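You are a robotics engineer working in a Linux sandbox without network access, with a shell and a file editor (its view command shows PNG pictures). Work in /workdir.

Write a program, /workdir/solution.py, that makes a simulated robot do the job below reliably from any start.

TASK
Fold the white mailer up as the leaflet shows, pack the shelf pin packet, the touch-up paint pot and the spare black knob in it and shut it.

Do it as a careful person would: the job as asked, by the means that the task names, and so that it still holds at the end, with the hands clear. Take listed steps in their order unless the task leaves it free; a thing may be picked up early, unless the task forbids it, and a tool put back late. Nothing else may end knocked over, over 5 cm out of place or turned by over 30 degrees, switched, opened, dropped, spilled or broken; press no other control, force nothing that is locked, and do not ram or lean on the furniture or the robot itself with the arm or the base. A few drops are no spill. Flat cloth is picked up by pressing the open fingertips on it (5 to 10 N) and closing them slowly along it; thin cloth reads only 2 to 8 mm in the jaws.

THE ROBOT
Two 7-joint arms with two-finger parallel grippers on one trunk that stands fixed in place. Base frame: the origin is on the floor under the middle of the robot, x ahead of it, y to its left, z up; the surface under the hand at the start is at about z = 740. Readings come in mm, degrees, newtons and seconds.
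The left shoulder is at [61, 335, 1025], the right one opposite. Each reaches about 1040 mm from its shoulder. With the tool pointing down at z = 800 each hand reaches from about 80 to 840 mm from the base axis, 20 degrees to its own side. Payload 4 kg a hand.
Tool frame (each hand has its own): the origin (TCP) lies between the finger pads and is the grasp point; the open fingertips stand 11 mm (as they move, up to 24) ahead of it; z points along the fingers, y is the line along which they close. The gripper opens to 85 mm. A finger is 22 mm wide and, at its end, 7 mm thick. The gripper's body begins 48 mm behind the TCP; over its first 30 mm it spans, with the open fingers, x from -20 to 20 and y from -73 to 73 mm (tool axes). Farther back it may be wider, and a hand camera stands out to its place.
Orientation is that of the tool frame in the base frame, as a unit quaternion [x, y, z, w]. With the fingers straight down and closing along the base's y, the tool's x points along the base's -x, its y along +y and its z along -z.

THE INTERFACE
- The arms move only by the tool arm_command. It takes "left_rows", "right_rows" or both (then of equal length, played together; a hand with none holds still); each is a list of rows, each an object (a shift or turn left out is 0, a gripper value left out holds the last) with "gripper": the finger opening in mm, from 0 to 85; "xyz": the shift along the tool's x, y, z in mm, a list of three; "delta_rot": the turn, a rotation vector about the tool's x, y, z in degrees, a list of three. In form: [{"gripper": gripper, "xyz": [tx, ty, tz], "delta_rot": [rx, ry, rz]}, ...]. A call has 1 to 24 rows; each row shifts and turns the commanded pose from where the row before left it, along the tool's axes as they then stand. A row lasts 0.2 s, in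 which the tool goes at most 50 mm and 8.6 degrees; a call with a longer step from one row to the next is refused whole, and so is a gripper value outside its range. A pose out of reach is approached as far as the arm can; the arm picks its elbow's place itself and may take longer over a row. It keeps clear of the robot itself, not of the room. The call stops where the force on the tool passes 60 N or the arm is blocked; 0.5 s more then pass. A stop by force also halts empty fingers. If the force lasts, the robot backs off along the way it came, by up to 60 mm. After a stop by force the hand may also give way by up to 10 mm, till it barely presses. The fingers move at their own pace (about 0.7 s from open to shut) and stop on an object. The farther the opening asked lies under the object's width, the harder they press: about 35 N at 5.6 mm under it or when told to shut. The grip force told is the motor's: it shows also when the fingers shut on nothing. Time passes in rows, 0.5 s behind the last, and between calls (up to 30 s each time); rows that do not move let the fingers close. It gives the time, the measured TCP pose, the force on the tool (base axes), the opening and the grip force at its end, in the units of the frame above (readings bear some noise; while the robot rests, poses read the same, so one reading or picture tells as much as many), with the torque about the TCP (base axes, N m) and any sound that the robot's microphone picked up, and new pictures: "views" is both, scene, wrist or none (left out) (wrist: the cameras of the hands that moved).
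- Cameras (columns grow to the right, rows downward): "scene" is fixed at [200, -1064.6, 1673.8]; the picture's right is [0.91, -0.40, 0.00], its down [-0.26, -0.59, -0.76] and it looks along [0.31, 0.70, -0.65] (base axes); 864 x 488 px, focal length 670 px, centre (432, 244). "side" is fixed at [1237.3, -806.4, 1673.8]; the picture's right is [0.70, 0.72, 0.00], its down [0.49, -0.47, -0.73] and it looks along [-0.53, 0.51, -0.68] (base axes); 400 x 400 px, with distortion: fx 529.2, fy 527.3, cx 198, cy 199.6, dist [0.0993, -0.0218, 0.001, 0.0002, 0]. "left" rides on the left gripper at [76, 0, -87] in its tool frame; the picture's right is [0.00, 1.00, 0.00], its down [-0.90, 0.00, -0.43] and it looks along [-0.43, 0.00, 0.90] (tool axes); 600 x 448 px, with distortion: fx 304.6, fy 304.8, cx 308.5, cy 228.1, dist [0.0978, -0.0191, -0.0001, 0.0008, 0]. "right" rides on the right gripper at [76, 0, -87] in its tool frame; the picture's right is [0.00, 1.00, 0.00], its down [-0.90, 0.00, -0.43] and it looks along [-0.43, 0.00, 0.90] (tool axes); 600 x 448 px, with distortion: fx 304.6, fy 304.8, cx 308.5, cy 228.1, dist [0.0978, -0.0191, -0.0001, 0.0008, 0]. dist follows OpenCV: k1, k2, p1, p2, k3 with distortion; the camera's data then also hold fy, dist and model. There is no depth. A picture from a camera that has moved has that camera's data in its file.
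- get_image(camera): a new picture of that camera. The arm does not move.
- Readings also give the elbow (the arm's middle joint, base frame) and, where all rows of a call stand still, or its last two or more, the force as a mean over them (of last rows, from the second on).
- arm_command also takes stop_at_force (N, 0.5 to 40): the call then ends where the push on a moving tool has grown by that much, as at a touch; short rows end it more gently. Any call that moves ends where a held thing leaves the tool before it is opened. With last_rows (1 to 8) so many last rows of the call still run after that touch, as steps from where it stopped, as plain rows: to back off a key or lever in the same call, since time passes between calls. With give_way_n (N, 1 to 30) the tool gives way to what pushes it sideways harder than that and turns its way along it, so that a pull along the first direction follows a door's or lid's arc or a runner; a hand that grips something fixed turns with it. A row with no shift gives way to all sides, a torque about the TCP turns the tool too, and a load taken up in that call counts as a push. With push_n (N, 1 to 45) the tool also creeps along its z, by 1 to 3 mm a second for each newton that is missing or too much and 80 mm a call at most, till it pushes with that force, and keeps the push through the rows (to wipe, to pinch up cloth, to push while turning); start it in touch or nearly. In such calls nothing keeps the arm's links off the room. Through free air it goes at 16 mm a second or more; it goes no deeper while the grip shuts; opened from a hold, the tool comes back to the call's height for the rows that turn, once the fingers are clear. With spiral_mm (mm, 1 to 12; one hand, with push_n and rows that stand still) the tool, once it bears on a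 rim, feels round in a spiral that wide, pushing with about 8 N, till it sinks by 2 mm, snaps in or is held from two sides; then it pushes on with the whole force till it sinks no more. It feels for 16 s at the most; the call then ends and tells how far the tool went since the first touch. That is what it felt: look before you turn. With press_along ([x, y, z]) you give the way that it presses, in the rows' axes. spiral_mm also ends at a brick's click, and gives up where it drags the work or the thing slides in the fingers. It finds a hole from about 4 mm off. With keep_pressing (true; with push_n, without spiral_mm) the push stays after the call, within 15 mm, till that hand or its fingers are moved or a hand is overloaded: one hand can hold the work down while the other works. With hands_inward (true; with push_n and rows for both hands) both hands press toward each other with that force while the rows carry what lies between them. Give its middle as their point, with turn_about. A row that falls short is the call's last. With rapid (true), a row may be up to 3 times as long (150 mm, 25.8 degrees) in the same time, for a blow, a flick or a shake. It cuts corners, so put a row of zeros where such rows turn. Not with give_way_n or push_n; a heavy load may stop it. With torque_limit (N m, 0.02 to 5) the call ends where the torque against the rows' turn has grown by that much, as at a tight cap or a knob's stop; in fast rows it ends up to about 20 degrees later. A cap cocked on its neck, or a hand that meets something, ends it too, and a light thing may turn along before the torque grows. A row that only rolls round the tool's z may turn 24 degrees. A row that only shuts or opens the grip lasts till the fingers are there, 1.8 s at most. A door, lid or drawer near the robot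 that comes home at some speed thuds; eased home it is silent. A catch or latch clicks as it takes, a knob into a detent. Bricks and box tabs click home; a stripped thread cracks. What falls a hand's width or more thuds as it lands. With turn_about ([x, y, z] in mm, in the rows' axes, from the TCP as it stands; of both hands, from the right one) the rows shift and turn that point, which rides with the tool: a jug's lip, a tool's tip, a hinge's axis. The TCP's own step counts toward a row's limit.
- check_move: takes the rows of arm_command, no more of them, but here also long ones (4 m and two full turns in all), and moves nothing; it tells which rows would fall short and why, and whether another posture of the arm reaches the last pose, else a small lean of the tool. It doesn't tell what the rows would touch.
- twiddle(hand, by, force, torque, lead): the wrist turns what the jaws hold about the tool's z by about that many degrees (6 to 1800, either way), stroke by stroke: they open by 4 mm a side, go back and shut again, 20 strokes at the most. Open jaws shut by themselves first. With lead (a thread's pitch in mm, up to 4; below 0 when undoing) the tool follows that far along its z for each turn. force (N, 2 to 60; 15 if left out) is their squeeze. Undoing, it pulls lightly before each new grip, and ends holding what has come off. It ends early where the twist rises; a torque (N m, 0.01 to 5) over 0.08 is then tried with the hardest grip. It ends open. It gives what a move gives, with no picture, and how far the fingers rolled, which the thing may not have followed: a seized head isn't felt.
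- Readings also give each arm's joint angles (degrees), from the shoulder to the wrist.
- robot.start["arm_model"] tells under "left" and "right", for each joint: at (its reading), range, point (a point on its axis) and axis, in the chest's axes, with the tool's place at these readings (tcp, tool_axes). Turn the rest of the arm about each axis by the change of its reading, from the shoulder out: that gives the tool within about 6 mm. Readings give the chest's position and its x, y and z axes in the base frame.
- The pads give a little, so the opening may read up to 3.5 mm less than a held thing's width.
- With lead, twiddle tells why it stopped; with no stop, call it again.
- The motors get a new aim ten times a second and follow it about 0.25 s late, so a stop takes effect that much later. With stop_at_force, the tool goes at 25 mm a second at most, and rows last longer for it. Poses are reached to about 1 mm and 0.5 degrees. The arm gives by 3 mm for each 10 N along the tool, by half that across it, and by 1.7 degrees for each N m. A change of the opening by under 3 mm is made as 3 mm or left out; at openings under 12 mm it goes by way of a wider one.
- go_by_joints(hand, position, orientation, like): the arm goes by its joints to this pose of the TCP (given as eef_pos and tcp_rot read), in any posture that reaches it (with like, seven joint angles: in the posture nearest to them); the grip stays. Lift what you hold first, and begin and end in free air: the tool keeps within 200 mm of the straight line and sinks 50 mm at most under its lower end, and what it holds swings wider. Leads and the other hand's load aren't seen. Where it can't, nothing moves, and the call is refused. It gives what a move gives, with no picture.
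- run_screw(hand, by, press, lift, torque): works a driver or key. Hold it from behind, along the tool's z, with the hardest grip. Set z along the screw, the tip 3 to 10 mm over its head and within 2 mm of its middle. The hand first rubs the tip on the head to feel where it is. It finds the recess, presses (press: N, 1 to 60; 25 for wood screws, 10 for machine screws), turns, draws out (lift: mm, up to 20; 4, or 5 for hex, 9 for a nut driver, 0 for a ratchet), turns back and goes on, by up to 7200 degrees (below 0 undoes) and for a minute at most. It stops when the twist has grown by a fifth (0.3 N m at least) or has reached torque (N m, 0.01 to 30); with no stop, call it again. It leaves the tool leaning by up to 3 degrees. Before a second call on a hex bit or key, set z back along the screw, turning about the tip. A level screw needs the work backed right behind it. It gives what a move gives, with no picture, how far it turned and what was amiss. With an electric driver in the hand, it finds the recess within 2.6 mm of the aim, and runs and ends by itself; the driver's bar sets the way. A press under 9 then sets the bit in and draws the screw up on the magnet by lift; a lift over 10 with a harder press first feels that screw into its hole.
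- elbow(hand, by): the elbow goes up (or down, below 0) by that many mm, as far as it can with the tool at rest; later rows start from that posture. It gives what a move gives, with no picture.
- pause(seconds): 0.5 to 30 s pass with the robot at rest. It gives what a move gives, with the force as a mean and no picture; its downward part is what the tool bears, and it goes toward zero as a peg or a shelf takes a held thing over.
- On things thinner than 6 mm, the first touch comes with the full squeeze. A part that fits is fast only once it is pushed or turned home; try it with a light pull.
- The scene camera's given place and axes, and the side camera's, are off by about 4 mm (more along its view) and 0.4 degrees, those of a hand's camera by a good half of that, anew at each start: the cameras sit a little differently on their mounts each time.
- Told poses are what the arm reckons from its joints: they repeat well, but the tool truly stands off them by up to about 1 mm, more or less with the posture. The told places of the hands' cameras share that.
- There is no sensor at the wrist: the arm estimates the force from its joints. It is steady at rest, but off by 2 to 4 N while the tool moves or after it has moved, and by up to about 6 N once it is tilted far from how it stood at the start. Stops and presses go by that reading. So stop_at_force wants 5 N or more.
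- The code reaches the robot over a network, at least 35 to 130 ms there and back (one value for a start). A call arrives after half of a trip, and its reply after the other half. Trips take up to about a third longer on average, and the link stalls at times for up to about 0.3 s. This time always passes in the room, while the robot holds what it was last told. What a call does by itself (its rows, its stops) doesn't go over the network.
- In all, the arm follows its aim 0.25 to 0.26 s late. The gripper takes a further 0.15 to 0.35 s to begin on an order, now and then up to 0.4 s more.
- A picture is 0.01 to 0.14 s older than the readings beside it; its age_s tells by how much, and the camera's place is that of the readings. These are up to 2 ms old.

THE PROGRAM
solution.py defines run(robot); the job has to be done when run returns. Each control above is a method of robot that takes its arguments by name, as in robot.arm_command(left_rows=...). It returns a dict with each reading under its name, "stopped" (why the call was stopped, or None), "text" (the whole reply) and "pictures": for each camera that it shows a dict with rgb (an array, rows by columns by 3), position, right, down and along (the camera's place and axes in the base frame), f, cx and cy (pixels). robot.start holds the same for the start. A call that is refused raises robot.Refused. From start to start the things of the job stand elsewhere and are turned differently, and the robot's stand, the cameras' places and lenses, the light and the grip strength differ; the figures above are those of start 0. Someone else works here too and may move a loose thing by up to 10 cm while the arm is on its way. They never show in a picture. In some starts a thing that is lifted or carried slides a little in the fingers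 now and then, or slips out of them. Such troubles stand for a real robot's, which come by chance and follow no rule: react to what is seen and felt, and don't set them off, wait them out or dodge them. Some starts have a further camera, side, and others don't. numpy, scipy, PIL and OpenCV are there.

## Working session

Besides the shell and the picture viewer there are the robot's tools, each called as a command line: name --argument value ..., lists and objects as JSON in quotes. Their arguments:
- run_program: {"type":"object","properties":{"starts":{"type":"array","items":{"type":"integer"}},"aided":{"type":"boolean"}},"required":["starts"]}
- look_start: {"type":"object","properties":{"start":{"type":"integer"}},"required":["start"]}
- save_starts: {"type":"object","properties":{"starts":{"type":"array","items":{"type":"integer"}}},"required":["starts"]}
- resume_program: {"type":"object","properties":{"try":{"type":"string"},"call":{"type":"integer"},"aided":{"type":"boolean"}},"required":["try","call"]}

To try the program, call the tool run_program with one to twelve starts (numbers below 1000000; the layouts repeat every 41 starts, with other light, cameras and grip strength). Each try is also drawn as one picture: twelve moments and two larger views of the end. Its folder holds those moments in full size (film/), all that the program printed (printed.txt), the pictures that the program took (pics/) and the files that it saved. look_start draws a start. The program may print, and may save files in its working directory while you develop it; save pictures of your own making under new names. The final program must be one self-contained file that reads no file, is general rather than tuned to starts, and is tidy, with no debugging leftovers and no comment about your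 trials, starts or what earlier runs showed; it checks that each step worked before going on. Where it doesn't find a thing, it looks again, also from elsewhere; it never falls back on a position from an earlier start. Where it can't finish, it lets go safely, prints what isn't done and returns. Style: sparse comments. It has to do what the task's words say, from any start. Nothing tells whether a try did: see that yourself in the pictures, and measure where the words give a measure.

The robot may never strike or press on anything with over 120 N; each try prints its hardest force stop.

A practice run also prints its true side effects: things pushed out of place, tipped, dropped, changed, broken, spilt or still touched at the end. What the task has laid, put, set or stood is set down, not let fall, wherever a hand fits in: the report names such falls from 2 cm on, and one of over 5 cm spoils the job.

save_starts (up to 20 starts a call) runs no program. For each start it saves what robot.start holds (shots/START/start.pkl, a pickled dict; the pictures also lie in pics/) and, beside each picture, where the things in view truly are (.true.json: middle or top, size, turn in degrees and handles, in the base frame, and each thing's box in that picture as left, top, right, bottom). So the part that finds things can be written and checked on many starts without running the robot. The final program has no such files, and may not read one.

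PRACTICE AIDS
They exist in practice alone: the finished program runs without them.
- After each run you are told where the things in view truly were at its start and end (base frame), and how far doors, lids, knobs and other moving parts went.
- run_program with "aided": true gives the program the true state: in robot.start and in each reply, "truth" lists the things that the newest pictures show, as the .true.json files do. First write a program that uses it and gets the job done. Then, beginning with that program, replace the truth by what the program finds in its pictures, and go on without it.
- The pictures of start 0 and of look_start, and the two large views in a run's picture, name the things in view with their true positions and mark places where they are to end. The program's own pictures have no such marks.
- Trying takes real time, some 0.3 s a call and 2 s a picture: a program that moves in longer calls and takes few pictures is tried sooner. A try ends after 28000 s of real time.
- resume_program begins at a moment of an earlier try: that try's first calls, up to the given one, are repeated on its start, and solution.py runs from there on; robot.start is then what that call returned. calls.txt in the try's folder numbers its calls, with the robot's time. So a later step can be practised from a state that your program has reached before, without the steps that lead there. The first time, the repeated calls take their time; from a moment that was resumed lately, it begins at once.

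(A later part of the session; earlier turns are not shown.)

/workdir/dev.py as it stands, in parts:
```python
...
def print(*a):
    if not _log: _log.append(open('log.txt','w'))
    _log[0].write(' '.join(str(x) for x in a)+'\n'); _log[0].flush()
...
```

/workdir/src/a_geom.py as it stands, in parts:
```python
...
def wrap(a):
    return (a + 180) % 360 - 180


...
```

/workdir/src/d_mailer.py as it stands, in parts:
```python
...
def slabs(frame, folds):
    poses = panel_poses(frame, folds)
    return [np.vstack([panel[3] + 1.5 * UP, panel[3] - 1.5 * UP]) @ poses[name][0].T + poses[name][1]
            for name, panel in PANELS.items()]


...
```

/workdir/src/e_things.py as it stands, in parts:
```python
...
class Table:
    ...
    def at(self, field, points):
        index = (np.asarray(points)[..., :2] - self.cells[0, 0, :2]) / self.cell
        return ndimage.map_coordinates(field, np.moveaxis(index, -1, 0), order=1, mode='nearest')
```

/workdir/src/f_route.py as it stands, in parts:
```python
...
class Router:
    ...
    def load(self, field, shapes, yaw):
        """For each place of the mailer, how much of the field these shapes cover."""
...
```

```bash
cd /workdir && cat dev.py; cat tmp/t22.py; ls runs/118_start31 runs/118_start31/film; cat runs/118_start31/printed.txt
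```

```text
import glob,pickle
for f in sorted(glob.glob('/workdir/src/[a-z]_*.py')): exec(compile(open(f).read(),f,'exec'),globals())
np.set_printoptions(suppress=True,linewidth=200,precision=1)
_log=[]
def print(*a):
    if not _log: _log.append(open('log.txt','w'))
    _log[0].write(' '.join(str(x) for x in a)+'\n'); _log[0].flush()
SKIP=('time:','left_','right_','chest ','left joints','right joints','stops so far','truth')
import traceback
def caller(): return '/'.join([f.name for f in traceback.extract_stack() if '/src/' in f.filename and f.name not in('go','move','note','<lambda>')][-2:])
class Spy:
    def __init__(s,r): s._r=r; s.start=r.start; s.Refused=r.Refused; s.n=0; s.T={}
    def __getattr__(s,k):
        f=getattr(s._r,k)
        def g(*a,**kw):
            r=f(*a,**kw); s.n+=1
            if k=='get_image':
                t=r.get('truth'); t=t['things'] if isinstance(t,dict) else t
                for x in t or []: s.T[x['name']]=x
            elif k!='check_move':
                ex=[l[:130].replace('the held thing left the tool; the commanded pose is now the measured one','left tool').replace(' hand out of reach, approached as far as the arm can',' REACH') for l in r['text'].split('\n') if l and not l.startswith(SKIP)]
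                if ex and not (kw.get('stop_at_force') and r['stopped']) and (VERBOSE or not(len(ex)==1 and 'left tool' in ex[0])): print('   note #%d'%s.n,caller(),ex)
            return r
        return g
SHORT={'right':'R','left':'L','front':'f','back':'b','ear':'e','outer':'o','inner':'i','wall':'w','top':'t','lid':'lid','wing':'wing','tuck':'tuck','flap':''}
_seen={}
def state(T):
    new={n:t['now'] for n,t in sorted(T.items()) if 'now' in t and abs(t['now']-_seen.get(n,0))>2.5}; _seen.update(new)
    return ' '.join(f"{''.join(SHORT[w] for w in n.split()[2:])}={v:.0f}" for n,v in new.items())
def truth(robot,cams=('scene','side'),tag=''):
    for c in cams:
        try: robot.get_image(camera=c)
        except robot.Refused: continue
    m=robot.T.get('white mailer',{}); print('#%d'%robot.n,tag,'box',m.get('centre'),m.get('yaw'),m.get('tilt') or '',state(robot.T))
def show(A,B,tag='',point=TIP,j=False):
    print('   ',tag,*[f"{h[0]} {B.into(A.where(h,point))} F{A.force(h)@B.axes} w{A.width(h):.0f}"+(f" j{np.round(A.now[h+'_joint angles']).astype(int)}" if j else '') for h in HANDS])
_move=Arms.move
def _m(self,ways,*a,**k):
    r=_move(self,ways,*a,**k)
    for h in ways:
        e=self.where(h)-self.told(h); F=np.linalg.norm(self.force(h))
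        if np.linalg.norm(e)>6.5 and F<5 and 'back_off' not in caller() or F>38: print('   lag #%d'%self.robot.n,caller(),h,e,round(F),np.round(self.now[h+'_joint angles']).astype(int))
    return r
Arms.move=_m
_fit=fit_mailer; LAST={}
def fit_mailer(*a,**k):
    r=_fit(*a,**k); LAST['share']=r[2]; return r
def nm(k): return k if isinstance(k,str) else k[0][0]+''.join('-+'[int(v>0)] for v in k[1:])
def dump(self):
    pickle.dump({k:v for k,v in self.__dict__.items() if k not in('robot','arms','troubles')},open('state_%03d.pkl'%self.robot.n,'wb'))
def restore(J,f): J.__dict__.update(pickle.load(open(f,'rb')))
def report(self,tag,panels=()):
    m=self.robot.T.get('white mailer'); B=self.box
    print('#%d'%self.robot.n,tag,f"{B.origin[0]:.0f},{B.origin[1]:.0f},{wrap(B.yaw):.0f} q{LAST['share']:.2f}",*[f'{nm(k)}={self.folds[k]:.0f}' for k in panels],
          *(['| err',vec(*(B.origin[:2]-m['centre'][:2]),wrap(B.yaw-m['yaw'])),state(self.robot.T)] if m else []))
    dump(self)
_read=Bench.read_mailer
def _r(self,views,panels=(),*a,**k):
    if AIDED: self.robot.get_image(camera='scene')
    keep(self,views,panels)
    r=_read(self,views,panels,*a,**k); report(self,caller().split('/')[0]+('' if r else ' NOT FOUND'),[p[0] for p in panels]); return r
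Bench.read_mailer=_r; AIDED=0
_li=Pack.look_inside
def _l(self):
    r=_li(self); print('    changed',r.sum()); return r
Pack.look_inside=_l
_sv=Bench.survey
def _s(self):
    _sv(self); report(self,'survey near %d'%self.table.near); print('   ',{n:f.origin[:2].round() for n,f in self.things.items()})
Bench.survey=_s
TN={'front':'front wall','back':'back wall','lid':'lid','tuck':'tuck flap'}
for _s,_n in((1,'right'),(-1,'left')):
    TN.update({('outer',_s):_n+' outer wall',('top',_s):_n+' wall top',('inner',_s):_n+' inner wall',('wing',_s):_n+' lid wing',('ear',_s,-1):_n+' front ear',('ear',_s,1):_n+' back ear'})
def true_folds(T): return {k:T['white mailer '+n]['now'] for k,n in TN.items() if 'white mailer '+n in T}
def oracle():
    def _o(self,views,panels=(),*a,**k):
        R=self.robot; R.get_image(camera='scene'); T=R.T; m=T['white mailer']
        keep(self,views,panels)
        self.box=Frame(*m['centre'][:2],TABLE,m['yaw']); self.folds.update({k:v for k,v in true_folds(T).items() if k in sum(panels,[]) or k=='back'})
        print('#%d'%R.n,caller().split('/')[0],m['centre'][:2],m['yaw'],state(T)); dump(self)
        return True
    Bench.read_mailer=_o
def keep(self,views,panels):
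    import copy
    V=[copy.copy(v) for v in views]
    for v in V: v.rgb=v.rgb.astype(np.float16); v.white=v.card=v.plain=None
    pickle.dump(dict(views=V,box=self.box,folds=dict(self.folds),panels=panels,T=dict(self.robot.T),table=self.table,things=self.things,packed=self.packed),open('read_%03d.pkl'%self.robot.n,'wb'))
def drive(robot,first=0,state=None,last=99,tries=None):
    robot=Spy(robot); J=Job(robot); JOB.append(J)
    try:
        if state: restore(J,'/workdir/runs/'+state+'.pkl'); robot.n=int(state[-3:])
        else: J.settle(*HANDS); J.survey()
        for k,(what,action,check) in enumerate(J.steps()):
            if first<=k<=last:
                if tries==1:
                    action(); J.settle(*HANDS)
                    if not check(): print('CHECK FAILED',k,what); return
                else: J.achieve(what,action,check)
        J.settle(*HANDS); print('DONE',robot.n)
        if AIDED:
            truth(robot,tag='end'); T=robot.T; m=T['white mailer']; B=Frame(*m['centre'][:2],TABLE,m['yaw'])
            print('END',*[f'{nm(k)}={v:.0f}' for k,v in true_folds(T).items() if abs(v-90)>4.5 and k!='tuck'])
    except Exception: print(traceback.format_exc()[-600:])
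def trace(*names,tol=1.0):
    m0=Arms.move; last={}
    def _t(self,ways,*a,**k):
        r=m0(self,ways,*a,**k); R=self.robot
        R.get_image(camera='scene'); f=true_folds(R.T)
        if any(abs(f[n]-last.get(n,1e9))>tol for n in names if n in f):
            last.update(f); fr=[x for x in traceback.extract_stack() if '/src/' in x.filename and x.name not in('go','move','<lambda>')][-1]
            print('   T#%d'%R.n,fr.name,fr.lineno,'t%.0f'%self.now['time'],state(R.T),*[f'{h[0]}{np.linalg.norm(self.force(h)):.0f}N' for h in HANDS])
        return r
    Arms.move=_t
def stepwise(fn_name,keys=('lid','tuck'),cams=('scene','side')):
    g0=Bench.go
    def _g(self,hand,*spots,**o):
        if fn_name not in [f.name for f in traceback.extract_stack()]: return g0(self,hand,*spots,**o)
        ln=[f for f in traceback.extract_stack() if f.name==fn_name][-1].lineno
        for s in spots:
            r=g0(self,hand,s,**o); R=self.robot
            for c in cams:
                try: R.get_image(camera=c)
                except R.Refused: pass
            f=true_folds(R.T); m=R.T.get('white mailer',{'centre':(0,0,0),'yaw':0}); B=self.box
            print('  S#%d'%R.n,ln,'pt',B.into(self.arms.where(hand,s.point)),'F',(self.arms.force(hand)@B.axes).round(),'box',B.into(m['centre']),'%.0f'%wrap(m['yaw']-B.yaw),m.get('tilt') or '',*[f'{nm(k)}={f[k]:.0f}' for k in keys if k in f])
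        return r
    Bench.go=_g
def resume(J,run):
    import os,re
    start=re.search(r'start\d+',os.getcwd()); t=J.robot.start['time']
    for d in glob.glob(f'/workdir/runs/{run}_'+(start[0] if start else '*')):
        for l in open(d+'/calls.txt'):
            n,tt=l.split()[:2]; f=d+'/state_%03d.pkl'%int(n)
            if abs(float(tt)-t)<0.3 and os.path.exists(f): restore(J,f); J.robot.n=int(n); return
    raise Exception('no state '+os.getcwd())
def joints(tol=0):
    m0=Arms.move
    def _t(self,ways,*a,**k):
        try: return m0(self,ways,*a,**k)
        finally:
            for h in ways: print('   J#%d'%self.robot.n,caller(),h,self.told(h).round(),self.att[h].round(),np.round(self.now[h+'_joint angles']).astype(int),np.round(self.now[h+'_elbow']).astype(int))
    Arms.move=_t
_bear=Fold.bear
def _b(self,hand,force):
    z=self.arms.told(hand)[2]; f=self.arms.force(hand)[2]; _bear(self,hand,force)
    if VERBOSE: print('   bear',hand,'%.0f mm %.0f -> %.0f N'%(z-self.arms.told(hand)[2],f,self.arms.force(hand)[2]))
Fold.bear=_b; VERBOSE=0
def watch():
    m0=Arms.move; was={}
    def _t(self,ways,*a,**k):
        try: return m0(self,ways,*a,**k)
        finally:
            for h in ways:
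                j=np.array(self.now[h+'_joint angles']); bad=abs(j[[0,2,4]]).max()>115 or abs(j[6])>170 or j[1]>115 or j[3]>141 or self.now[h+'_elbow'][2]<900
                if bad and not was.get(h): print('   J#%d'%self.robot.n,caller(),h,self.told(h).round(),self.att[h].round(),np.round(j).astype(int))
                was[h]=bad
    Arms.move=_t
def trace2(fns,keys,cams=('scene','side'),pics=False):
    """state after every move inside these functions"""
    m0=Arms.move
    def _t(self,ways,*a,**k):
        st=[x for x in traceback.extract_stack() if '/src/' in x.filename and x.name in fns]
        try: return m0(self,ways,*a,**k)
        finally:
            if st:
                R=self.robot
                for c in cams:
                    try: R.get_image(camera=c)
                    except R.Refused: pass
                f=true_folds(R.T); B=JOB[0].box; m=R.T['white mailer']
                print(' T#%d'%R.n,st[-1].name[:6],st[-1].lineno,*[f'{h[0]}{B.into(self.where(h))} F{(self.force(h)@B.axes).round().astype(int)} w{self.width(h):.1f}' for h in ways],'box',B.into(m['centre']).round().astype(int),'%.0f'%wrap(m['yaw']-B.yaw),m.get('tilt') or '',*[f'{nm(k)}={f[k]:.0f}' for k in keys if k in f])
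    Arms.move=_t
JOB=[]
def wall(s): return [('outer',s),('top',s),('inner',s),('ear',s,-1),('ear',s,1),'back']
def held(J):
    x=J.held.into(J.box.origin)[0]; J.box=Frame(*J.held.out([x,0,0]),J.held.yaw)
def part(robot,state,fn):
    robot=Spy(robot); J=Job(robot); JOB.append(J); restore(J,'/workdir/runs/'+state+'.pkl'); robot.n=int(state[-3:])
    try: fn(J)
    except Exception: print(traceback.format_exc()[-400:])
def shut_off(J,dy):
    J.backstop(); J.box=Frame(*J.box.out([0,dy,0]),J.box.yaw); J.crease_tuck(); J.tuck_in()
def locking(J,hand):
    held(J); side=SIDE[hand]; J.roll_in(hand); J.folds.update(dict.fromkeys([('ear',side,1),('ear',side,-1),'front','back']+wall(side)[:3],90)); J.lock_wall(hand); J.let_go(OTHER[hand])
_hv=Pack.hover
def _h(self,name):
    was=self.things.get(name); r=_hv(self,name); d=np.linalg.norm(self.things[name].origin-was.origin) if was else 999
    if d>8: print('   MOVED',name,round(d),self.things[name].origin[:2])
    return r
Pack.hover=_h
_sd=Pack.set_down
def _d(self,place,bearing,up):
    w=self.arms.width('left'); name=self.load[0].name; _sd(self,place,bearing,up)
    if up!=73: print('   set aside',name)
Pack.set_down=_d
import dev,pickle,builtins
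from dev import *
P=builtins.print
def clear(J,frames):
    c=[];t=[]
    for f in frames:
        pts=np.vstack([RIMS[n][0]@R.T+tt for n,(R,tt) in panel_poses(f,J.folds).items() if n]); pts=pts[pts[:,2]<TABLE+33]
        c.append(J.table.at(J.table.cloth,pts).min()); t.append(min(np.hypot(*(pts-fr.origin).T[:2]).min()-RADIUS[n] for n,fr in J.things.items()))
    f=frames[-1]
    return '(%d,%d) cl %d/%d th %d/%d'%(f.origin[0],f.origin[1],min(c[4:]),c[-1],min(t[4:]),t[-1])
class Stop(Exception): pass
for s,f in sorted(pickle.load(open('tmp/surveys.pkl','rb')).items()):
    J=Job.__new__(Job); J.__dict__.update(pickle.load(open(f,'rb'))); out=[]
    w=J.flat_wishes((patch(-8, 68, -158, -100), 3, 0.3), (patch(-20, 60, 265, 322), 3, 0.03))
    r=J.router(); fr=r.way(J.box,180,w); out.append(clear(J,fr))
    def trav(ways,again=True):
        if 'left' in ways and 'right' in ways: raise Stop(' '.join(str(J.box.into(sp.at)[:2].round().astype(int)) for sp in ways.values()))
    J.travel=trav
    try: J.drag(r,fr)
    except (Stop,Failed) as e: out.append(str(e))
    J.box=fr[-1]; J.folds.update(front=90,back=90); J.lean=15
    J.take_front_wall=lambda h:None
    def go(hand,*spots,**o): pass
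    J.go=go
    def la(h): raise Stop()
    J.lean_away=la
    w0=Router.way
    def way(self,*a):
        fr=w0(self,*a); out.append(clear(J,fr)); return fr
    Router.way=way
    for hand in('right','left'):
        try: J.side(hand)
        except Stop: pass
        J.folds.update(dict.fromkeys(wall(SIDE[hand]),90))
    Router.way=w0
    P(s,' | '.join(out))
runs/118_start31:
calls.txt
film
film.png
pics
printed.txt
solution.py

runs/118_start31/film:
00_0s.png
01_34s.png
02_63s.png
03_90s.png
04_116s.png
05_160s.png
06_190s.png
07_244s.png
08_326s.png
09_409s.png
10_511s.png
11_611s.png
While trying to lock the side wall on the right: out of reach of the right hand
While trying to lock the side wall on the right: out of reach of the right hand
While trying to lock the side wall on the right: out of reach of the right hand
While trying to lock the side wall on the right: out of reach of the right hand
While trying to lock the side wall on the right: out of reach of the right hand
Stopped: five tries to lock the side wall on the right did not hold. Not done: lock the side wall on the right, lock the side wall on the left, fold the lid wing on the left, fold the lid wing on the right, turn the box, pack the shelf pin packet, pack the paint pot, pack the black knob, shut the lid
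```

```bash
cd /workdir && cat > tmp/t28.py <<'E'
import dev,pickle,builtins
from dev import *
P=builtins.print
seen=pickle.load(open('tmp/surveys.pkl','rb'))
for s,f in sorted(seen.items()):
    S=pickle.load(open(f,'rb')); T=S['table']; e=T.cells[T.inside>0][:,1].max(); b=S['box']
    pts=np.vstack(slabs(b,S['folds']))
    P(s,'near',int(T.near),'edge',int(e),'box',int(b.origin[0]),int(e-b.origin[1]),int(wrap(b.yaw)),'cloth',int(T.at(T.cloth,pts).min()),[(n[:3],int(fr.origin[0]-T.near),int(e-fr.origin[1])) for n,fr in S['things'].items()])
E
./R tmp/t28.py
```

```text
0 near 384 edge 100 box 521 354 -112 cloth 47 [('she', 159, 74), ('pai', 240, 66), ('bla', 84, 102)]
1 near 328 edge 200 box 549 331 165 cloth -4 [('she', 156, 132), ('pai', 59, 156), ('bla', 227, 150)]
2 near 332 edge 148 box 561 281 -173 cloth 44 [('she', 205, 56), ('pai', 68, 61), ('bla', 113, 124)]
3 near 332 edge 148 box 547 388 -148 cloth -20 [('she', 278, 98), ('pai', 89, 101), ('bla', 94, 164)]
4 near 380 edge 148 box 538 387 -74 cloth 7 [('she', 176, 50), ('pai', 73, 101), ('bla', 135, 122)]
5 near 332 edge 200 box 496 358 -85 cloth 43 [('she', 85, 71), ('pai', 333, 129), ('bla', 247, 78)]
6 near 328 edge 252 box 551 336 172 cloth -1 [('she', 198, 74), ('pai', 115, 97), ('bla', 193, 157)]
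7 near 380 edge 148 box 516 306 -66 cloth 92 [('she', 218, 50), ('pai', 101, 51), ('bla', 335, 91)]
8 near 432 edge 248 box 660 322 146 cloth 29 [('she', 236, 69), ('pai', 35, 64), ('bla', 314, 69)]
9 near 332 edge 200 box 491 350 -42 cloth 90 [('she', 382, 81), ('pai', 64, 55), ('bla', 128, 102)]
10 near 428 edge 200 box 552 332 -87 cloth 70 [('she', 236, 116), ('pai', 63, 66), ('bla', 328, 56)]
11 near 332 edge 248 box 496 362 -82 cloth 33 [('she', 380, 58), ('pai', 309, 147), ('bla', 251, 110)]
12 near 332 edge 248 box 474 358 -79 cloth 37 [('she', 144, 82), ('pai', 49, 56), ('bla', 381, 57)]
13 near 332 edge 100 box 539 356 -150 cloth -9 [('she', 113, 166), ('pai', 347, 71), ('bla', 169, 88)]
14 near 332 edge 200 box 482 375 -66 cloth 23 [('she', 340, 160), ('pai', 208, 114), ('bla', 139, 79)]
15 near 432 edge 200 box 602 367 -22 cloth 99 [('she', 47, 88), ('pai', 314, 55), ('bla', 148, 56)]
16 near 380 edge 200 box 494 314 -98 cloth 82 [('she', 107, 47), ('pai', 356, 150), ('bla', 253, 56)]
17 near 380 edge 200 box 612 229 -179 cloth 104 [('she', 74, 43), ('pai', 44, 107), ('bla', 252, 46)]
18 near 380 edge 148 box 561 282 -60 cloth 121 [('she', 274, 34), ('pai', 62, 39), ('bla', 209, 72)]
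19 near 380 edge 152 box 569 391 -165 cloth -53 [('she', 323, 107), ('pai', 107, 87), ('bla', 123, 141)]
20 near 380 edge 248 box 535 375 156 cloth -25 [('she', 119, 128), ('pai', 239, 93), ('bla', 48, 174)]
21 near 332 edge 200 box 522 337 65 cloth 61 [('she', 239, 50), ('pai', 334, 72), ('bla', 142, 118)]
22 near 332 edge 152 box 536 404 41 cloth 40 [('she', 236, 88), ('pai', 112, 75), ('bla', 354, 173)]
23 near 332 edge 152 box 514 413 -92 cloth -10 [('she', 351, 125), ('pai', 51, 118), ('bla', 269, 149)]
24 near 380 edge 200 box 578 317 -138 cloth 56 [('she', 68, 155), ('pai', 51, 86), ('bla', 226, 79)]
25 near 380 edge 252 box 515 418 -84 cloth -14 [('she', 166, 121), ('pai', 199, 50), ('bla', 251, 140)]
26 near 380 edge 200 box 592 259 155 cloth 77 [('she', 369, 115), ('pai', 68, 58), ('bla', 136, 58)]
27 near 380 edge 204 box 520 358 -93 cloth 44 [('she', 277, 88), ('pai', 111, 68), ('bla', 205, 118)]
28 near 332 edge 152 box 577 380 157 cloth -42 [('she', 58, 61), ('pai', 242, 123), ('bla', 79, 147)]
29 near 332 edge 300 box 491 343 -83 cloth 57 [('she', 326, 136), ('pai', 78, 75), ('bla', 194, 78)]
30 near 380 edge 252 box 570 365 -71 cloth 34 [('she', 212, 104), ('pai', 45, 132), ('bla', 405, 168)]
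31 near 380 edge 100 box 539 405 -169 cloth -67 [('she', 217, 62), ('pai', 131, 223), ('bla', 297, 131)]
32 near 380 edge 300 box 613 327 173 cloth 6 [('she', 134, 157), ('pai', 55, 93), ('bla', 276, 128)]
33 near 384 edge 248 box 518 451 -134 cloth -58 [('she', 298, 230), ('pai', 147, 88), ('bla', 297, 83)]
34 near 384 edge 300 box 498 337 -79 cloth 62 [('she', 84, 46), ('pai', 324, 134), ('bla', 167, 90)]
35 near 332 edge 200 box 493 369 -153 cloth -31 [('she', 142, 105), ('pai', 344, 105), ('bla', 221, 56)]
36 near 328 edge 204 box 561 328 153 cloth 17 [('she', 53, 146), ('pai', 250, 110), ('bla', 148, 75)]
37 near 332 edge 300 box 434 356 -94 cloth 41 [('she', 78, 82), ('pai', 268, 40), ('bla', 223, 158)]
38 near 328 edge 248 box 520 325 -125 cloth 70 [('she', 133, 83), ('pai', 99, 160), ('bla', 310, 44)]
39 near 328 edge 104 box 467 349 -60 cloth 62 [('she', 339, 84), ('pai', 188, 53), ('bla', 117, 110)]
40 near 380 edge 300 box 532 339 -170 cloth -9 [('she', 260, 74), ('pai', 284, 141), ('bla', 94, 178)]
```

View /workdir/runs/118_start31/film.png

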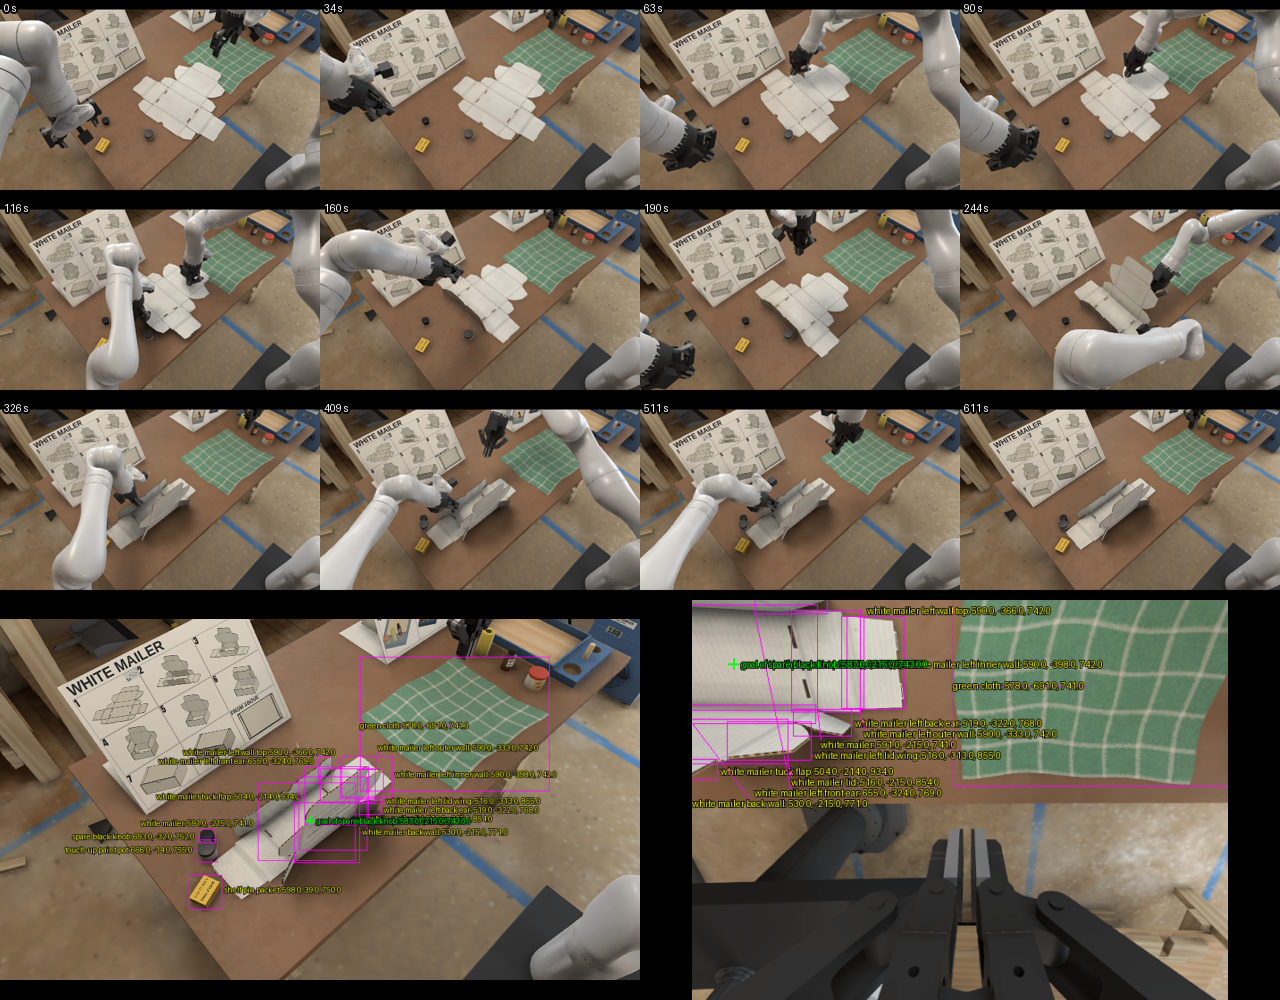

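```bash
cd /workdir && ./M -c 3 -s 0.6 'runs/118_start3[2-9]/film/11_*.png' 'runs/118_start40/film/11_*.png'
```

```text
9 (1152, 720)
```

View /workdir/tmp/m.png

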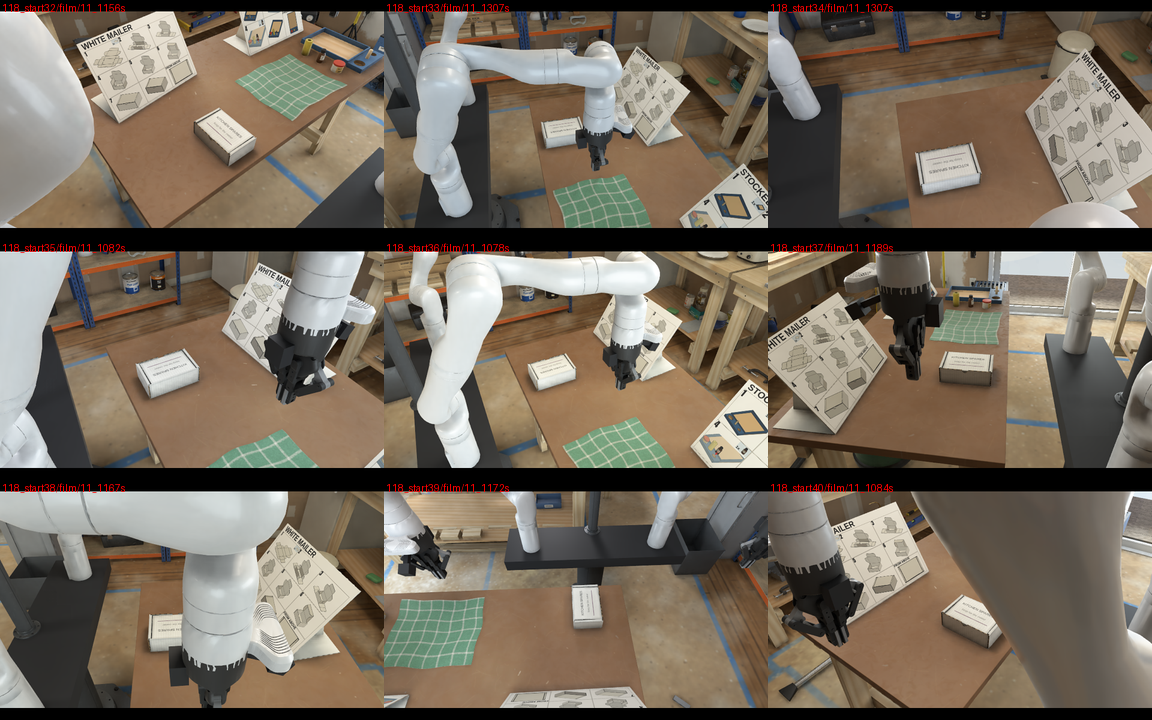

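```bash
cd /workdir && cat runs/118_start37/printed.txt runs/118_start39/printed.txt; sed -n '205,266p' runs/118_start37/calls.txt | tr '\n' ';'; echo; sed -n '20,50p' runs/118_start39/calls.txt | tr '\n' ';'; echo; grep -h MOVED runs/11[0-7]_*/log.txt | head -40
```

```text
While trying to lock the side wall on the left: stopped in row 22 (left hand): the force on the tool passed its limit at 60 N (the readings are from after the stop); the commanded pose is now the measured one
The mailer is folded, packed and shut.
While trying to raise the front wall: stopped in row 19 (left hand): the force on the tool passed its limit at 60 N (the readings are from after the stop); the commanded pose is now the measured one
While trying to pack the paint pot: stopped in row 18 (left hand): the held thing left the tool; the commanded pose is now the measured one
The mailer is folded, packed and shut.
205 526.8 s arm_command;206 528.2 s arm_command;207 529.5 s arm_command;208 532.4 s arm_command;209 533.7 s arm_command;210 535.0 s arm_command;211 536.2 s arm_command;212 539.3 s arm_command;213 540.4 s pause;214 540.4 s get_image;215 545.6 s arm_command;216 547.0 s arm_command;217 552.3 s arm_command;218 553.5 s arm_command;219 561.0 s pause;220 563.8 s arm_command;221 565.0 s arm_command;222 568.6 s arm_command;223 569.8 s arm_command;224 575.1 s arm_command;225 576.3 s arm_command;226 583.9 s pause;227 586.8 s arm_command;228 588.0 s arm_command;229 593.4 s arm_command;230 594.4 s pause;231 594.5 s get_image;232 599.5 s arm_command;233 600.7 s arm_command;234 602.2 s arm_command;235 604.2 s arm_command;236 606.6 s arm_command;237 608.0 s arm_command;238 610.8 s arm_command;239 613.2 s arm_command;240 615.1 s arm_command;241 618.4 s arm_command;242 619.5 s arm_command;243 624.7 s arm_command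;244 626.0 s arm_command;245 627.4 s arm_command;246 628.9 s arm_command;247 630.3 s arm_command;248 635.6 s arm_command;249 641.0 s arm_command;250 642.4 s arm_command;251 646.3 s arm_command;252 648.3 s arm_command;253 649.7 s arm_command;254 653.0 s arm_command;255 654.6 s arm_command;256 660.3 s arm_command;257 661.7 s arm_command;258 663.5 s arm_command;259 664.6 s arm_command;260 666.4 s arm_command;261 667.9 s arm_command;262 671.9 s go_by_joints;263 675.8 s go_by_joints;264 677.5 s arm_command;265 681.6 s arm_command;266 682.7 s pause;
20 56.9 s arm_command;21 58.1 s arm_command;22 59.7 s arm_command;23 63.5 s arm_command;24 67.9 s arm_command;25 69.0 s pause;26 69.1 s get_image;27 74.3 s arm_command;28 75.7 s arm_command;29 81.1 s arm_command;30 82.5 s arm_command;31 83.5 s arm_command;32 85.1 s arm_command;33 89.1 s arm_command;34 92.3 s arm_command;35 93.4 s pause;36 93.5 s get_image;37 98.0 s arm_command;38 99.4 s arm_command;39 103.7 s arm_command;40 105.1 s arm_command;41 106.9 s arm_command;42 108.1 s arm_command;43 109.9 s arm_command;44 111.8 s arm_command;45 116.8 s go_by_joints;46 123.6 s go_by_joints;47 127.5 s arm_command;48 128.6 s pause;49 128.8 s get_image;50 134.3 s arm_command;
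   MOVED paint pot 168 [504.  85.]
   MOVED paint pot 459 [382.  34.]
   MOVED shelf pin packet 51 [631.  44.]
   MOVED black knob 53 [812. 131.]
   MOVED paint pot 65 [484.5 105. ]
   MOVED black knob 43 [536.5  55.5]
   MOVED paint pot 97 [459.5  85.5]
   MOVED shelf pin packet 85 [676.   32.5]
   MOVED black knob 34 [555.  76.]
   MOVED shelf pin packet 66 [558.5  87. ]
```

```bash
cd /workdir && cat > solution.py <<'E'
def run(robot):
    print(robot.start['text'][:1500])
    for c in ('scene','side','left','right'):
        try: robot.get_image(camera=c)
        except robot.Refused: pass
E
```

```text
(no output)
```

resume_program --try "118_start39" --call 39 --aided true

```text
start 39: the program ran to its end; ended at 104 s after 4 calls; force stops 1, the hardest at 60 N; side effects: spares box front is still touched; spares box lid is still touched; picture: runs/119_start39/film.png
truly, at the start (base frame, mm): white mailer middle [468.0, -244.0, 741.0], turned -61.0 degrees; shelf pin packet middle [669.0, 19.0, 750.0], turned 114.0 degrees; white mailer inside top [472.0, -242.0, 743.0], turned -61.0 degrees; touch-up paint pot middle [518.0, 51.0, 755.0], turned 169.0 degrees; spare black knob middle [447.0, -7.0, 752.0], turned -106.0 degrees; white mailer front wall middle [394.0, -287.0, 741.0], turned to 0.0 degrees (shut 90.0, open 0.0); white mailer right front ear middle [449.0, -382.0, 741.0], turned to -0.0 degrees (shut 90.0, open 0.0); white mailer right outer wall middle [526.0, -347.0, 741.0], turned to -0.0 degrees (shut 90.0, open 0.0); white mailer right wall top middle [543.0, -376.0, 741.0], turned to 0.0 degrees (shut 90.0, open 0.0); white mailer left inner wall middle [378.0, -85.0, 741.0], turned to 0.0 degrees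 (shut 90.0, open 0.0); white mailer back wall middle [543.0, -202.0, 741.0], turned to -0.0 degrees (shut 90.0, open 0.0); white mailer left back ear middle [488.0, -107.0, 741.0], turned to 0.0 degrees (shut 90.0, open 0.0); white mailer right inner wall middle [559.0, -404.0, 741.0], turned to 0.0 degrees (shut 90.0, open 0.0); white mailer left lid wing middle [569.0, -74.0, 741.0], turned to 0.0 degrees (shut 90.0, open 0.0); white mailer right back ear middle [596.0, -298.0, 741.0], turned to 0.0 degrees (shut 90.0, open 0.0); white mailer left front ear middle [341.0, -190.0, 741.0], turned to -0.0 degrees (shut 90.0, open 0.0)
truly, at the end (base frame, mm): white mailer middle [537.0, -173.0, 742.0], turned -177.0 degrees; shelf pin packet middle [669.0, 19.0, 750.0], turned 114.0 degrees; white mailer inside top [538.0, -177.0, 743.0], turned -177.0 degrees; touch-up paint pot middle [518.0, 51.0, 755.0], turned 169.0 degrees; spare black knob middle [447.0, -7.0, 752.0], turned -106.0 degrees; white mailer front wall middle [533.0, -87.0, 742.0], turned to 0.1 degrees (shut 90.0, open 0.0); white mailer tuck flap middle [551.0, -424.0, 742.0], turned to 0.8 degrees (shut 90.0, open 0.0); white mailer right front ear middle [423.0, -94.0, 742.0], turned to 0.5 degrees (shut 90.0, open 0.0); white mailer left lid wing middle [645.0, -339.0, 742.0], turned to 1.2 degrees (shut 90.0, open 0.0); white mailer lid middle [546.0, -343.0, 741.0], turned to 0.1 degrees (shut 90.0, open 0.0); white mailer right outer wall middle [420.0, -179.0, 742.0], turned to 0.1 degrees (shut 90.0, open 0.0); white mailer right wall top middle [387.0, -181.0, 742.0], turned to 0.3 degrees (shut 90.0, open 0.0); white mailer back wall middle [542.0, -259.0, 742.0], turned to -0.2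 degrees (shut 90.0, open 0.0); white mailer left back ear middle [652.0, -252.0, 742.0], turned to 0.6 degrees (shut 90.0, open 0.0); white mailer right inner wall middle [355.0, -183.0, 742.0], turned to -0.0 degrees (shut 90.0, open 0.0); white mailer right lid wing middle [448.0, -349.0, 742.0], turned to 1.4 degrees (shut 90.0, open 0.0)
truly, parts that move: white mailer front wall turns from 90 (shut) to 0 (open) degrees: 0 at the start, 0 to 0.3 on the way, 0.1 at the end; white mailer right front ear turns from 90 (shut) to 0 (open) degrees: -0 at the start, -0 to 0.5 on the way, 0.5 at the end; white mailer right outer wall turns from 90 (shut) to 0 (open) degrees: -0 at the start, -0.1 to 0.1 on the way, 0.1 at the end; white mailer right wall top turns from 90 (shut) to 0 (open) degrees: 0 at the start, 0 to 1 on the way, 0.3 at the end; white mailer left inner wall turns from 90 (shut) to 0 (open) degrees: 0 at the start, 0 to 0.1 on the way, 0.1 at the end; white mailer back wall turns from 90 (shut) to 0 (open) degrees: -0 at the start, -0.2 to -0 on the way, -0.2 at the end; white mailer left back ear turns from 90 (shut) to 0 (open) degrees: 0 at the start, 0 to 0.6 on the way, 0.6 at the end; white mailer right inner wall turns from 90 (shut) to 0 (open) degrees: 0 at the start, 0 to 0 on the way, -0 at the end
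time: 103.7
left_eef_pos: [482.9, -115.5, 769.5]
left_tcp_rot: [0.693, 0.686, -0.169, 0.144]
left_force: [0.8, 0.7, 1.4]
left_ft_torque: [0.17, 0.06, 0.0]
left_gripper_width: 3.6
left_gripper_force: 0.0
left_joint angles: [22.8, 54.2, -22.3, 87.1, -9.0, 28.0, -116.1]
left_elbow: [375.9, 203.8, 1273.0]
right_eef_pos: [598.2, -383.9, 768.9]
right_tcp_rot: [0.694, -0.688, -0.129, -0.166]
right_force: [-2.5, -0.9, 0.1]
right_ft_torque: [-0.14, -0.5, -0.18]
right_gripper_width: 3.6
right_gripper_force: 0.0
right_joint angles: [-37.5, 58.8, -34.5, 82.4, 6.7, 48.7, -77.4]
right_elbow: [340.0, -553.0, 1245.9]
left joints allow a turn about the tool's z of: [350.0, -100.0]
right joints allow a turn about the tool's z of: [140.0, -290.0]
chest position: [-0.1, 0.2, 1024.8]
chest axes: [[1.0, 0.0, 0.0001], [0.0, 1.0, -0.0001], [-0.0001, 0.0001, 1.0]]
stops so far: 1, the hardest at 60 N
stopped in row 19 (left hand): the force on the tool passed its limit at 60 N (the readings are from after the stop); the commanded pose is now the measured one
```

resume_program --try "118_start37" --call 256 --aided true

```text
start 37: the program ran to its end; ended at 661 s after 4 calls; force stops 1, the hardest at 60 N; side effects: spares box front is still touched; spares box right side is still touched; spares box right inner is still touched; picture: runs/120_start37/film.png
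truly, at the start (base frame, mm): white mailer middle [434.0, -57.0, 741.0], turned -95.0 degrees; shelf pin packet middle [411.0, 217.0, 750.0], turned 0.0 degrees; white mailer inside top [438.0, -57.0, 743.0], turned -95.0 degrees; touch-up paint pot middle [600.0, 260.0, 755.0], turned 3.0 degrees; spare black knob middle [552.0, 141.0, 752.0], turned -170.0 degrees; white mailer right back ear middle [509.0, -173.0, 741.0], turned to 0.0 degrees (shut 90.0, open 0.0); white mailer back wall middle [520.0, -64.0, 741.0], turned to -0.0 degrees (shut 90.0, open 0.0); white mailer right lid wing middle [596.0, -169.0, 741.0], turned to 0.0 degrees (shut 90.0, open 0.0); white mailer lid middle [604.0, -71.0, 741.0], turned to -0.0 degrees (shut 90.0, open 0.0); white mailer right outer wall middle [424.0, -174.0, 741.0], turned to -0.0 degrees (shut 90.0, open 0.0); white mailer right wall top middle [421.0, -207.0, 741.0], turned to 0.0 degrees (shut 90.0, open 0.0); white mailer right inner wall middle [419.0, -239.0, 741.0], turned to 0.0 degrees (shut 90.0, open 0.0); white mailer tuck flap middle [684.0, -77.0, 741.0], turned to -0.0 degrees (shut 90.0, open 0.0); white mailer left back ear middle [527.0, 46.0, 741.0], turned to 0.0 degrees (shut 90.0, open 0.0); white mailer right front ear middle [340.0, -159.0, 741.0], turned to -0.0 degrees (shut 90.0, open 0.0); white mailer left lid wing middle [613.0, 28.0, 741.0], turned to 0.0 degrees (shut 90.0, open 0.0)
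truly, at the end (base frame, mm): white mailer middle [511.0, -213.0, 741.0], turned 90.0 degrees; shelf pin packet middle [411.0, 217.0, 750.0], turned 0.0 degrees; white mailer inside top [507.0, -213.0, 743.0], turned 90.0 degrees; touch-up paint pot middle [600.0, 260.0, 755.0], turned 3.0 degrees; spare black knob middle [552.0, 141.0, 752.0], turned -170.0 degrees; white mailer right wall top middle [511.0, -126.0, 804.0], turned to 6.9 degrees (shut 90.0, open 0.0); white mailer right inner wall middle [511.0, -129.0, 836.0], turned to -1.2 degrees (shut 90.0, open 0.0); white mailer right outer wall middle [511.0, -125.0, 771.0], turned to 90.6 degrees (shut 90.0, open 0.0); white mailer left front ear middle [543.0, -298.0, 769.0], turned to 89.5 degrees (shut 90.0, open 0.0); white mailer right back ear middle [478.0, -131.0, 770.0], turned to 97.6 degrees (shut 90.0, open 0.0); white mailer right front ear middle [542.0, -131.0, 769.0], turned to 97.3 degrees (shut 90.0, open 0.0); white mailer front wall middle [567.0, -213.0, 771.0], turned to 90.4 degrees (shut 90.0, open 0.0); white mailer left wall top middle [511.0, -298.0, 800.0], turned to 91.7 degrees (shut 90.0, open 0.0); white mailer left inner wall middle [511.0, -294.0, 771.0], turned to 87.7 degrees (shut 90.0, open 0.0); white mailer left outer wall middle [511.0, -301.0, 771.0], turned to 89.5 degrees (shut 90.0, open 0.0); white mailer right lid wing middle [449.0, -114.0, 856.0], turned to -2.5 degrees (shut 90.0, open 0.0)
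truly, parts that move: white mailer right back ear turns from 90 (shut) to 0 (open) degrees: 0 at the start, -45.4 to 161.1 on the way, 97.6 at the end; white mailer back wall turns from 90 (shut) to 0 (open) degrees: -0 at the start, -0.1 to 152.3 on the way, 88.4 at the end; white mailer right lid wing turns from 90 (shut) to 0 (open) degrees: 0 at the start, -15.6 to 0.6 on the way, -2.5 at the end; white mailer lid turns from 90 (shut) to 0 (open) degrees: -0 at the start, -4.6 to 12.9 on the way, -0.9 at the end; white mailer right outer wall turns from 90 (shut) to 0 (open) degrees: -0 at the start, -1.4 to 91.1 on the way, 90.6 at the end; white mailer right wall top turns from 90 (shut) to 0 (open) degrees: 0 at the start, 0 to 20.2 on the way, 6.9 at the end; white mailer right inner wall turns from 90 (shut) to 0 (open) degrees: 0 at the start, -2.4 to 7 on the way, -1.2 at the end; white mailer tuck flap turns from 90 (shut) to 0 (open) degrees: -0 at the start, -0 to 3.3 on the way, 0.9 at the end
time: 660.3
left_eef_pos: [509.1, -130.2, 815.3]
left_tcp_rot: [1.0, 0.002, 0.003, -0.001]
left_force: [-2.9, 3.7, 2.8]
left_ft_torque: [0.07, -0.06, -0.07]
left_gripper_width: 13.5
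left_gripper_force: 2.3
left_joint angles: [33.7, 61.3, -31.6, 55.5, 29.8, 69.8, -61.5]
left_elbow: [369.2, 131.0, 1230.1]
right_eef_pos: [567.0, -265.5, 800.9]
right_tcp_rot: [0.671, 0.675, 0.219, -0.214]
right_force: [-0.1, 1.4, 3.8]
right_ft_torque: [-1.21, -0.41, -0.09]
right_gripper_width: 2.6
right_gripper_force: 39.2
right_joint angles: [-48.4, 81.5, -81.2, 89.8, 50.7, 60.1, 60.8]
right_elbow: [326.9, -647.9, 1093.0]
left joints allow a turn about the tool's z of: [250.0, -150.0]
chest position: [-0.1, 0.2, 1024.9]
chest axes: [[1.0, 0.0, 0.0002], [0.0, 1.0, 0.0], [-0.0002, 0.0, 1.0]]
stops so far: 1, the hardest at 60 N
stopped in row 22 (left hand): the force on the tool passed its limit at 60 N (the readings are from after the stop); the commanded pose is now the measured one
```

resume_program --try "118_start37" --call 249 --aided true

```text
start 37: the program ran to its end; ended at 641 s after 4 calls; force stops 0; side effects: spares box front is still touched; spares box right roll is still touched; picture: runs/121_start37/film.png
truly, at the start (base frame, mm): white mailer middle [434.0, -57.0, 741.0], turned -95.0 degrees; shelf pin packet middle [411.0, 217.0, 750.0], turned 0.0 degrees; white mailer inside top [438.0, -57.0, 743.0], turned -95.0 degrees; touch-up paint pot middle [600.0, 260.0, 755.0], turned 3.0 degrees; spare black knob middle [552.0, 141.0, 752.0], turned -170.0 degrees; white mailer right back ear middle [509.0, -173.0, 741.0], turned to 0.0 degrees (shut 90.0, open 0.0); white mailer back wall middle [520.0, -64.0, 741.0], turned to -0.0 degrees (shut 90.0, open 0.0); white mailer right lid wing middle [596.0, -169.0, 741.0], turned to 0.0 degrees (shut 90.0, open 0.0); white mailer lid middle [604.0, -71.0,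 741.0], turned to -0.0 degrees (shut 90.0, open 0.0); white mailer right outer wall middle [424.0, -174.0, 741.0], turned to -0.0 degrees (shut 90.0, open 0.0); white mailer right wall top middle [421.0, -207.0, 741.0], turned to 0.0 degrees (shut 90.0, open 0.0); white mailer right inner wall middle [419.0, -239.0, 741.0], turned to 0.0 degrees (shut 90.0, open 0.0); white mailer tuck flap middle [684.0, -77.0, 741.0], turned to -0.0 degrees (shut 90.0, open 0.0); white mailer left back ear middle [527.0, 46.0, 741.0], turned to 0.0 degrees (shut 90.0, open 0.0); white mailer right front ear middle [340.0, -159.0, 741.0], turned to -0.0 degrees (shut 90.0, open 0.0); white mailer left lid wing middle [613.0, 28.0, 741.0], turned to 0.0 degrees (shut 90.0, open 0.0)
truly, at the end (base frame, mm): white mailer middle [510.0, -212.0, 742.0], turned 90.0 degrees; shelf pin packet middle [411.0, 217.0, 750.0], turned 0.0 degrees; white mailer inside top [506.0, -212.0, 743.0], turned 90.0 degrees; touch-up paint pot middle [600.0, 260.0, 755.0], turned 3.0 degrees; spare black knob middle [552.0, 141.0, 752.0], turned -170.0 degrees; white mailer right inner wall middle [509.0, -112.0, 835.0], turned to 2.5 degrees (shut 90.0, open 0.0); white mailer right wall top middle [509.0, -109.0, 802.0], turned to 15.6 degrees (shut 90.0, open 0.0); white mailer left front ear middle [542.0, -297.0, 770.0], turned to 89.5 degrees (shut 90.0, open 0.0); white mailer front wall middle [566.0, -212.0, 771.0], turned to 90.3 degrees (shut 90.0, open 0.0); white mailer right lid wing middle [448.0, -114.0, 856.0], turned to -2.5 degrees (shut 90.0, open 0.0); white mailer left wall top middle [510.0, -297.0, 800.0], turned to 91.7 degrees (shut 90.0, open 0.0); white mailer right outer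 wall middle [509.0, -116.0, 770.0], turned to 76.0 degrees (shut 90.0, open 0.0); white mailer left inner wall middle [510.0, -293.0, 771.0], turned to 87.6 degrees (shut 90.0, open 0.0); white mailer left outer wall middle [510.0, -300.0, 771.0], turned to 89.5 degrees (shut 90.0, open 0.0); white mailer right back ear middle [477.0, -129.0, 770.0], turned to 95.4 degrees (shut 90.0, open 0.0); white mailer right front ear middle [541.0, -129.0, 770.0], turned to 93.9 degrees (shut 90.0, open 0.0)
truly, parts that move: white mailer right back ear turns from 90 (shut) to 0 (open) degrees: 0 at the start, -45.4 to 161.1 on the way, 95.4 at the end; white mailer back wall turns from 90 (shut) to 0 (open) degrees: -0 at the start, -0.1 to 152.3 on the way, 88.4 at the end; white mailer right lid wing turns from 90 (shut) to 0 (open) degrees: 0 at the start, -15.6 to 0.6 on the way, -2.5 at the end; white mailer lid turns from 90 (shut) to 0 (open) degrees: -0 at the start, -4.6 to 12.9 on the way, -0.9 at the end; white mailer right outer wall turns from 90 (shut) to 0 (open) degrees: -0 at the start, -1.4 to 76 on the way, 76 at the end; white mailer right wall top turns from 90 (shut) to 0 (open) degrees: 0 at the start, 0 to 17.9 on the way, 15.6 at the end; white mailer right inner wall turns from 90 (shut) to 0 (open) degrees: 0 at the start, 0 to 6.6 on the way, 2.5 at the end; white mailer tuck flap turns from 90 (shut) to 0 (open) degrees: -0 at the start, -0 to 3.3 on the way, 0.9 at the end
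time: 641.0
left_eef_pos: [507.5, -118.5, 835.4]
left_tcp_rot: [0.958, -0.001, 0.001, 0.287]
left_force: [-0.3, 2.0, 1.7]
left_ft_torque: [0.06, 0.03, -0.08]
left_gripper_width: 52.1
left_gripper_force: 0.6
left_joint angles: [5.2, 57.8, -49.7, 87.4, 24.8, 29.3, -50.1]
left_elbow: [413.2, 305.0, 1253.1]
right_eef_pos: [566.1, -264.6, 800.9]
right_tcp_rot: [0.671, 0.675, 0.219, -0.215]
right_force: [0.4, -3.1, 15.9]
right_ft_torque: [0.03, -0.19, 0.09]
right_gripper_width: 2.6
right_gripper_force: 39.2
right_joint angles: [-48.4, 81.7, -81.3, 89.9, 50.7, 60.2, 60.7]
right_elbow: [327.9, -647.9, 1092.0]
left joints allow a turn about the tool's z of: [260.0, -190.0]
chest position: [-0.3, 0.2, 1024.9]
chest axes: [[1.0, 0.0, 0.0003], [0.0, 1.0, 0.0], [-0.0003, 0.0, 1.0]]
```

```bash
cd /workdir && ./M -c 2 -s 0.9 'runs/121_start37/pics/*_s*.png' 'runs/121_start37/pics/*_left.png' 'runs/121_start37/pics/*_right.png'; ls runs/121_start37/pics; sed -n '250,300p' runs/118_start37/calls.txt | tr '\n' ';'
```

```text
4 (1554, 878)
293_scene.json
293_scene.png
294_side.json
294_side.png
295_left.json
295_left.png
296_right.json
296_right.png
250 642.4 s arm_command;251 646.3 s arm_command;252 648.3 s arm_command;253 649.7 s arm_command;254 653.0 s arm_command;255 654.6 s arm_command;256 660.3 s arm_command;257 661.7 s arm_command;258 663.5 s arm_command;259 664.6 s arm_command;260 666.4 s arm_command;261 667.9 s arm_command;262 671.9 s go_by_joints;263 675.8 s go_by_joints;264 677.5 s arm_command;265 681.6 s arm_command;266 682.7 s pause;267 682.7 s get_image;268 686.1 s arm_command;269 689.9 s arm_command;270 691.1 s arm_command;271 692.4 s arm_command;272 693.7 s arm_command;273 696.6 s arm_command;274 697.8 s arm_command;275 699.0 s arm_command;276 700.3 s arm_command;277 702.7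 s arm_command;278 703.7 s pause;279 703.8 s get_image;280 709.0 s arm_command;281 710.2 s arm_command;282 711.7 s arm_command;283 713.7 s arm_command;284 716.0 s arm_command;285 717.0 s arm_command;286 719.8 s arm_command;287 724.3 s arm_command;288 729.6 s arm_command;289 731.6 s arm_command;290 736.2 s arm_command;291 738.1 s arm_command;292 739.5 s arm_command;293 741.6 s arm_command;294 743.2 s arm_command;295 744.6 s arm_command;296 749.9 s arm_command;297 751.3 s arm_command;298 754.7 s arm_command;299 756.6 s arm_command;300 758.8 s arm_command;
```

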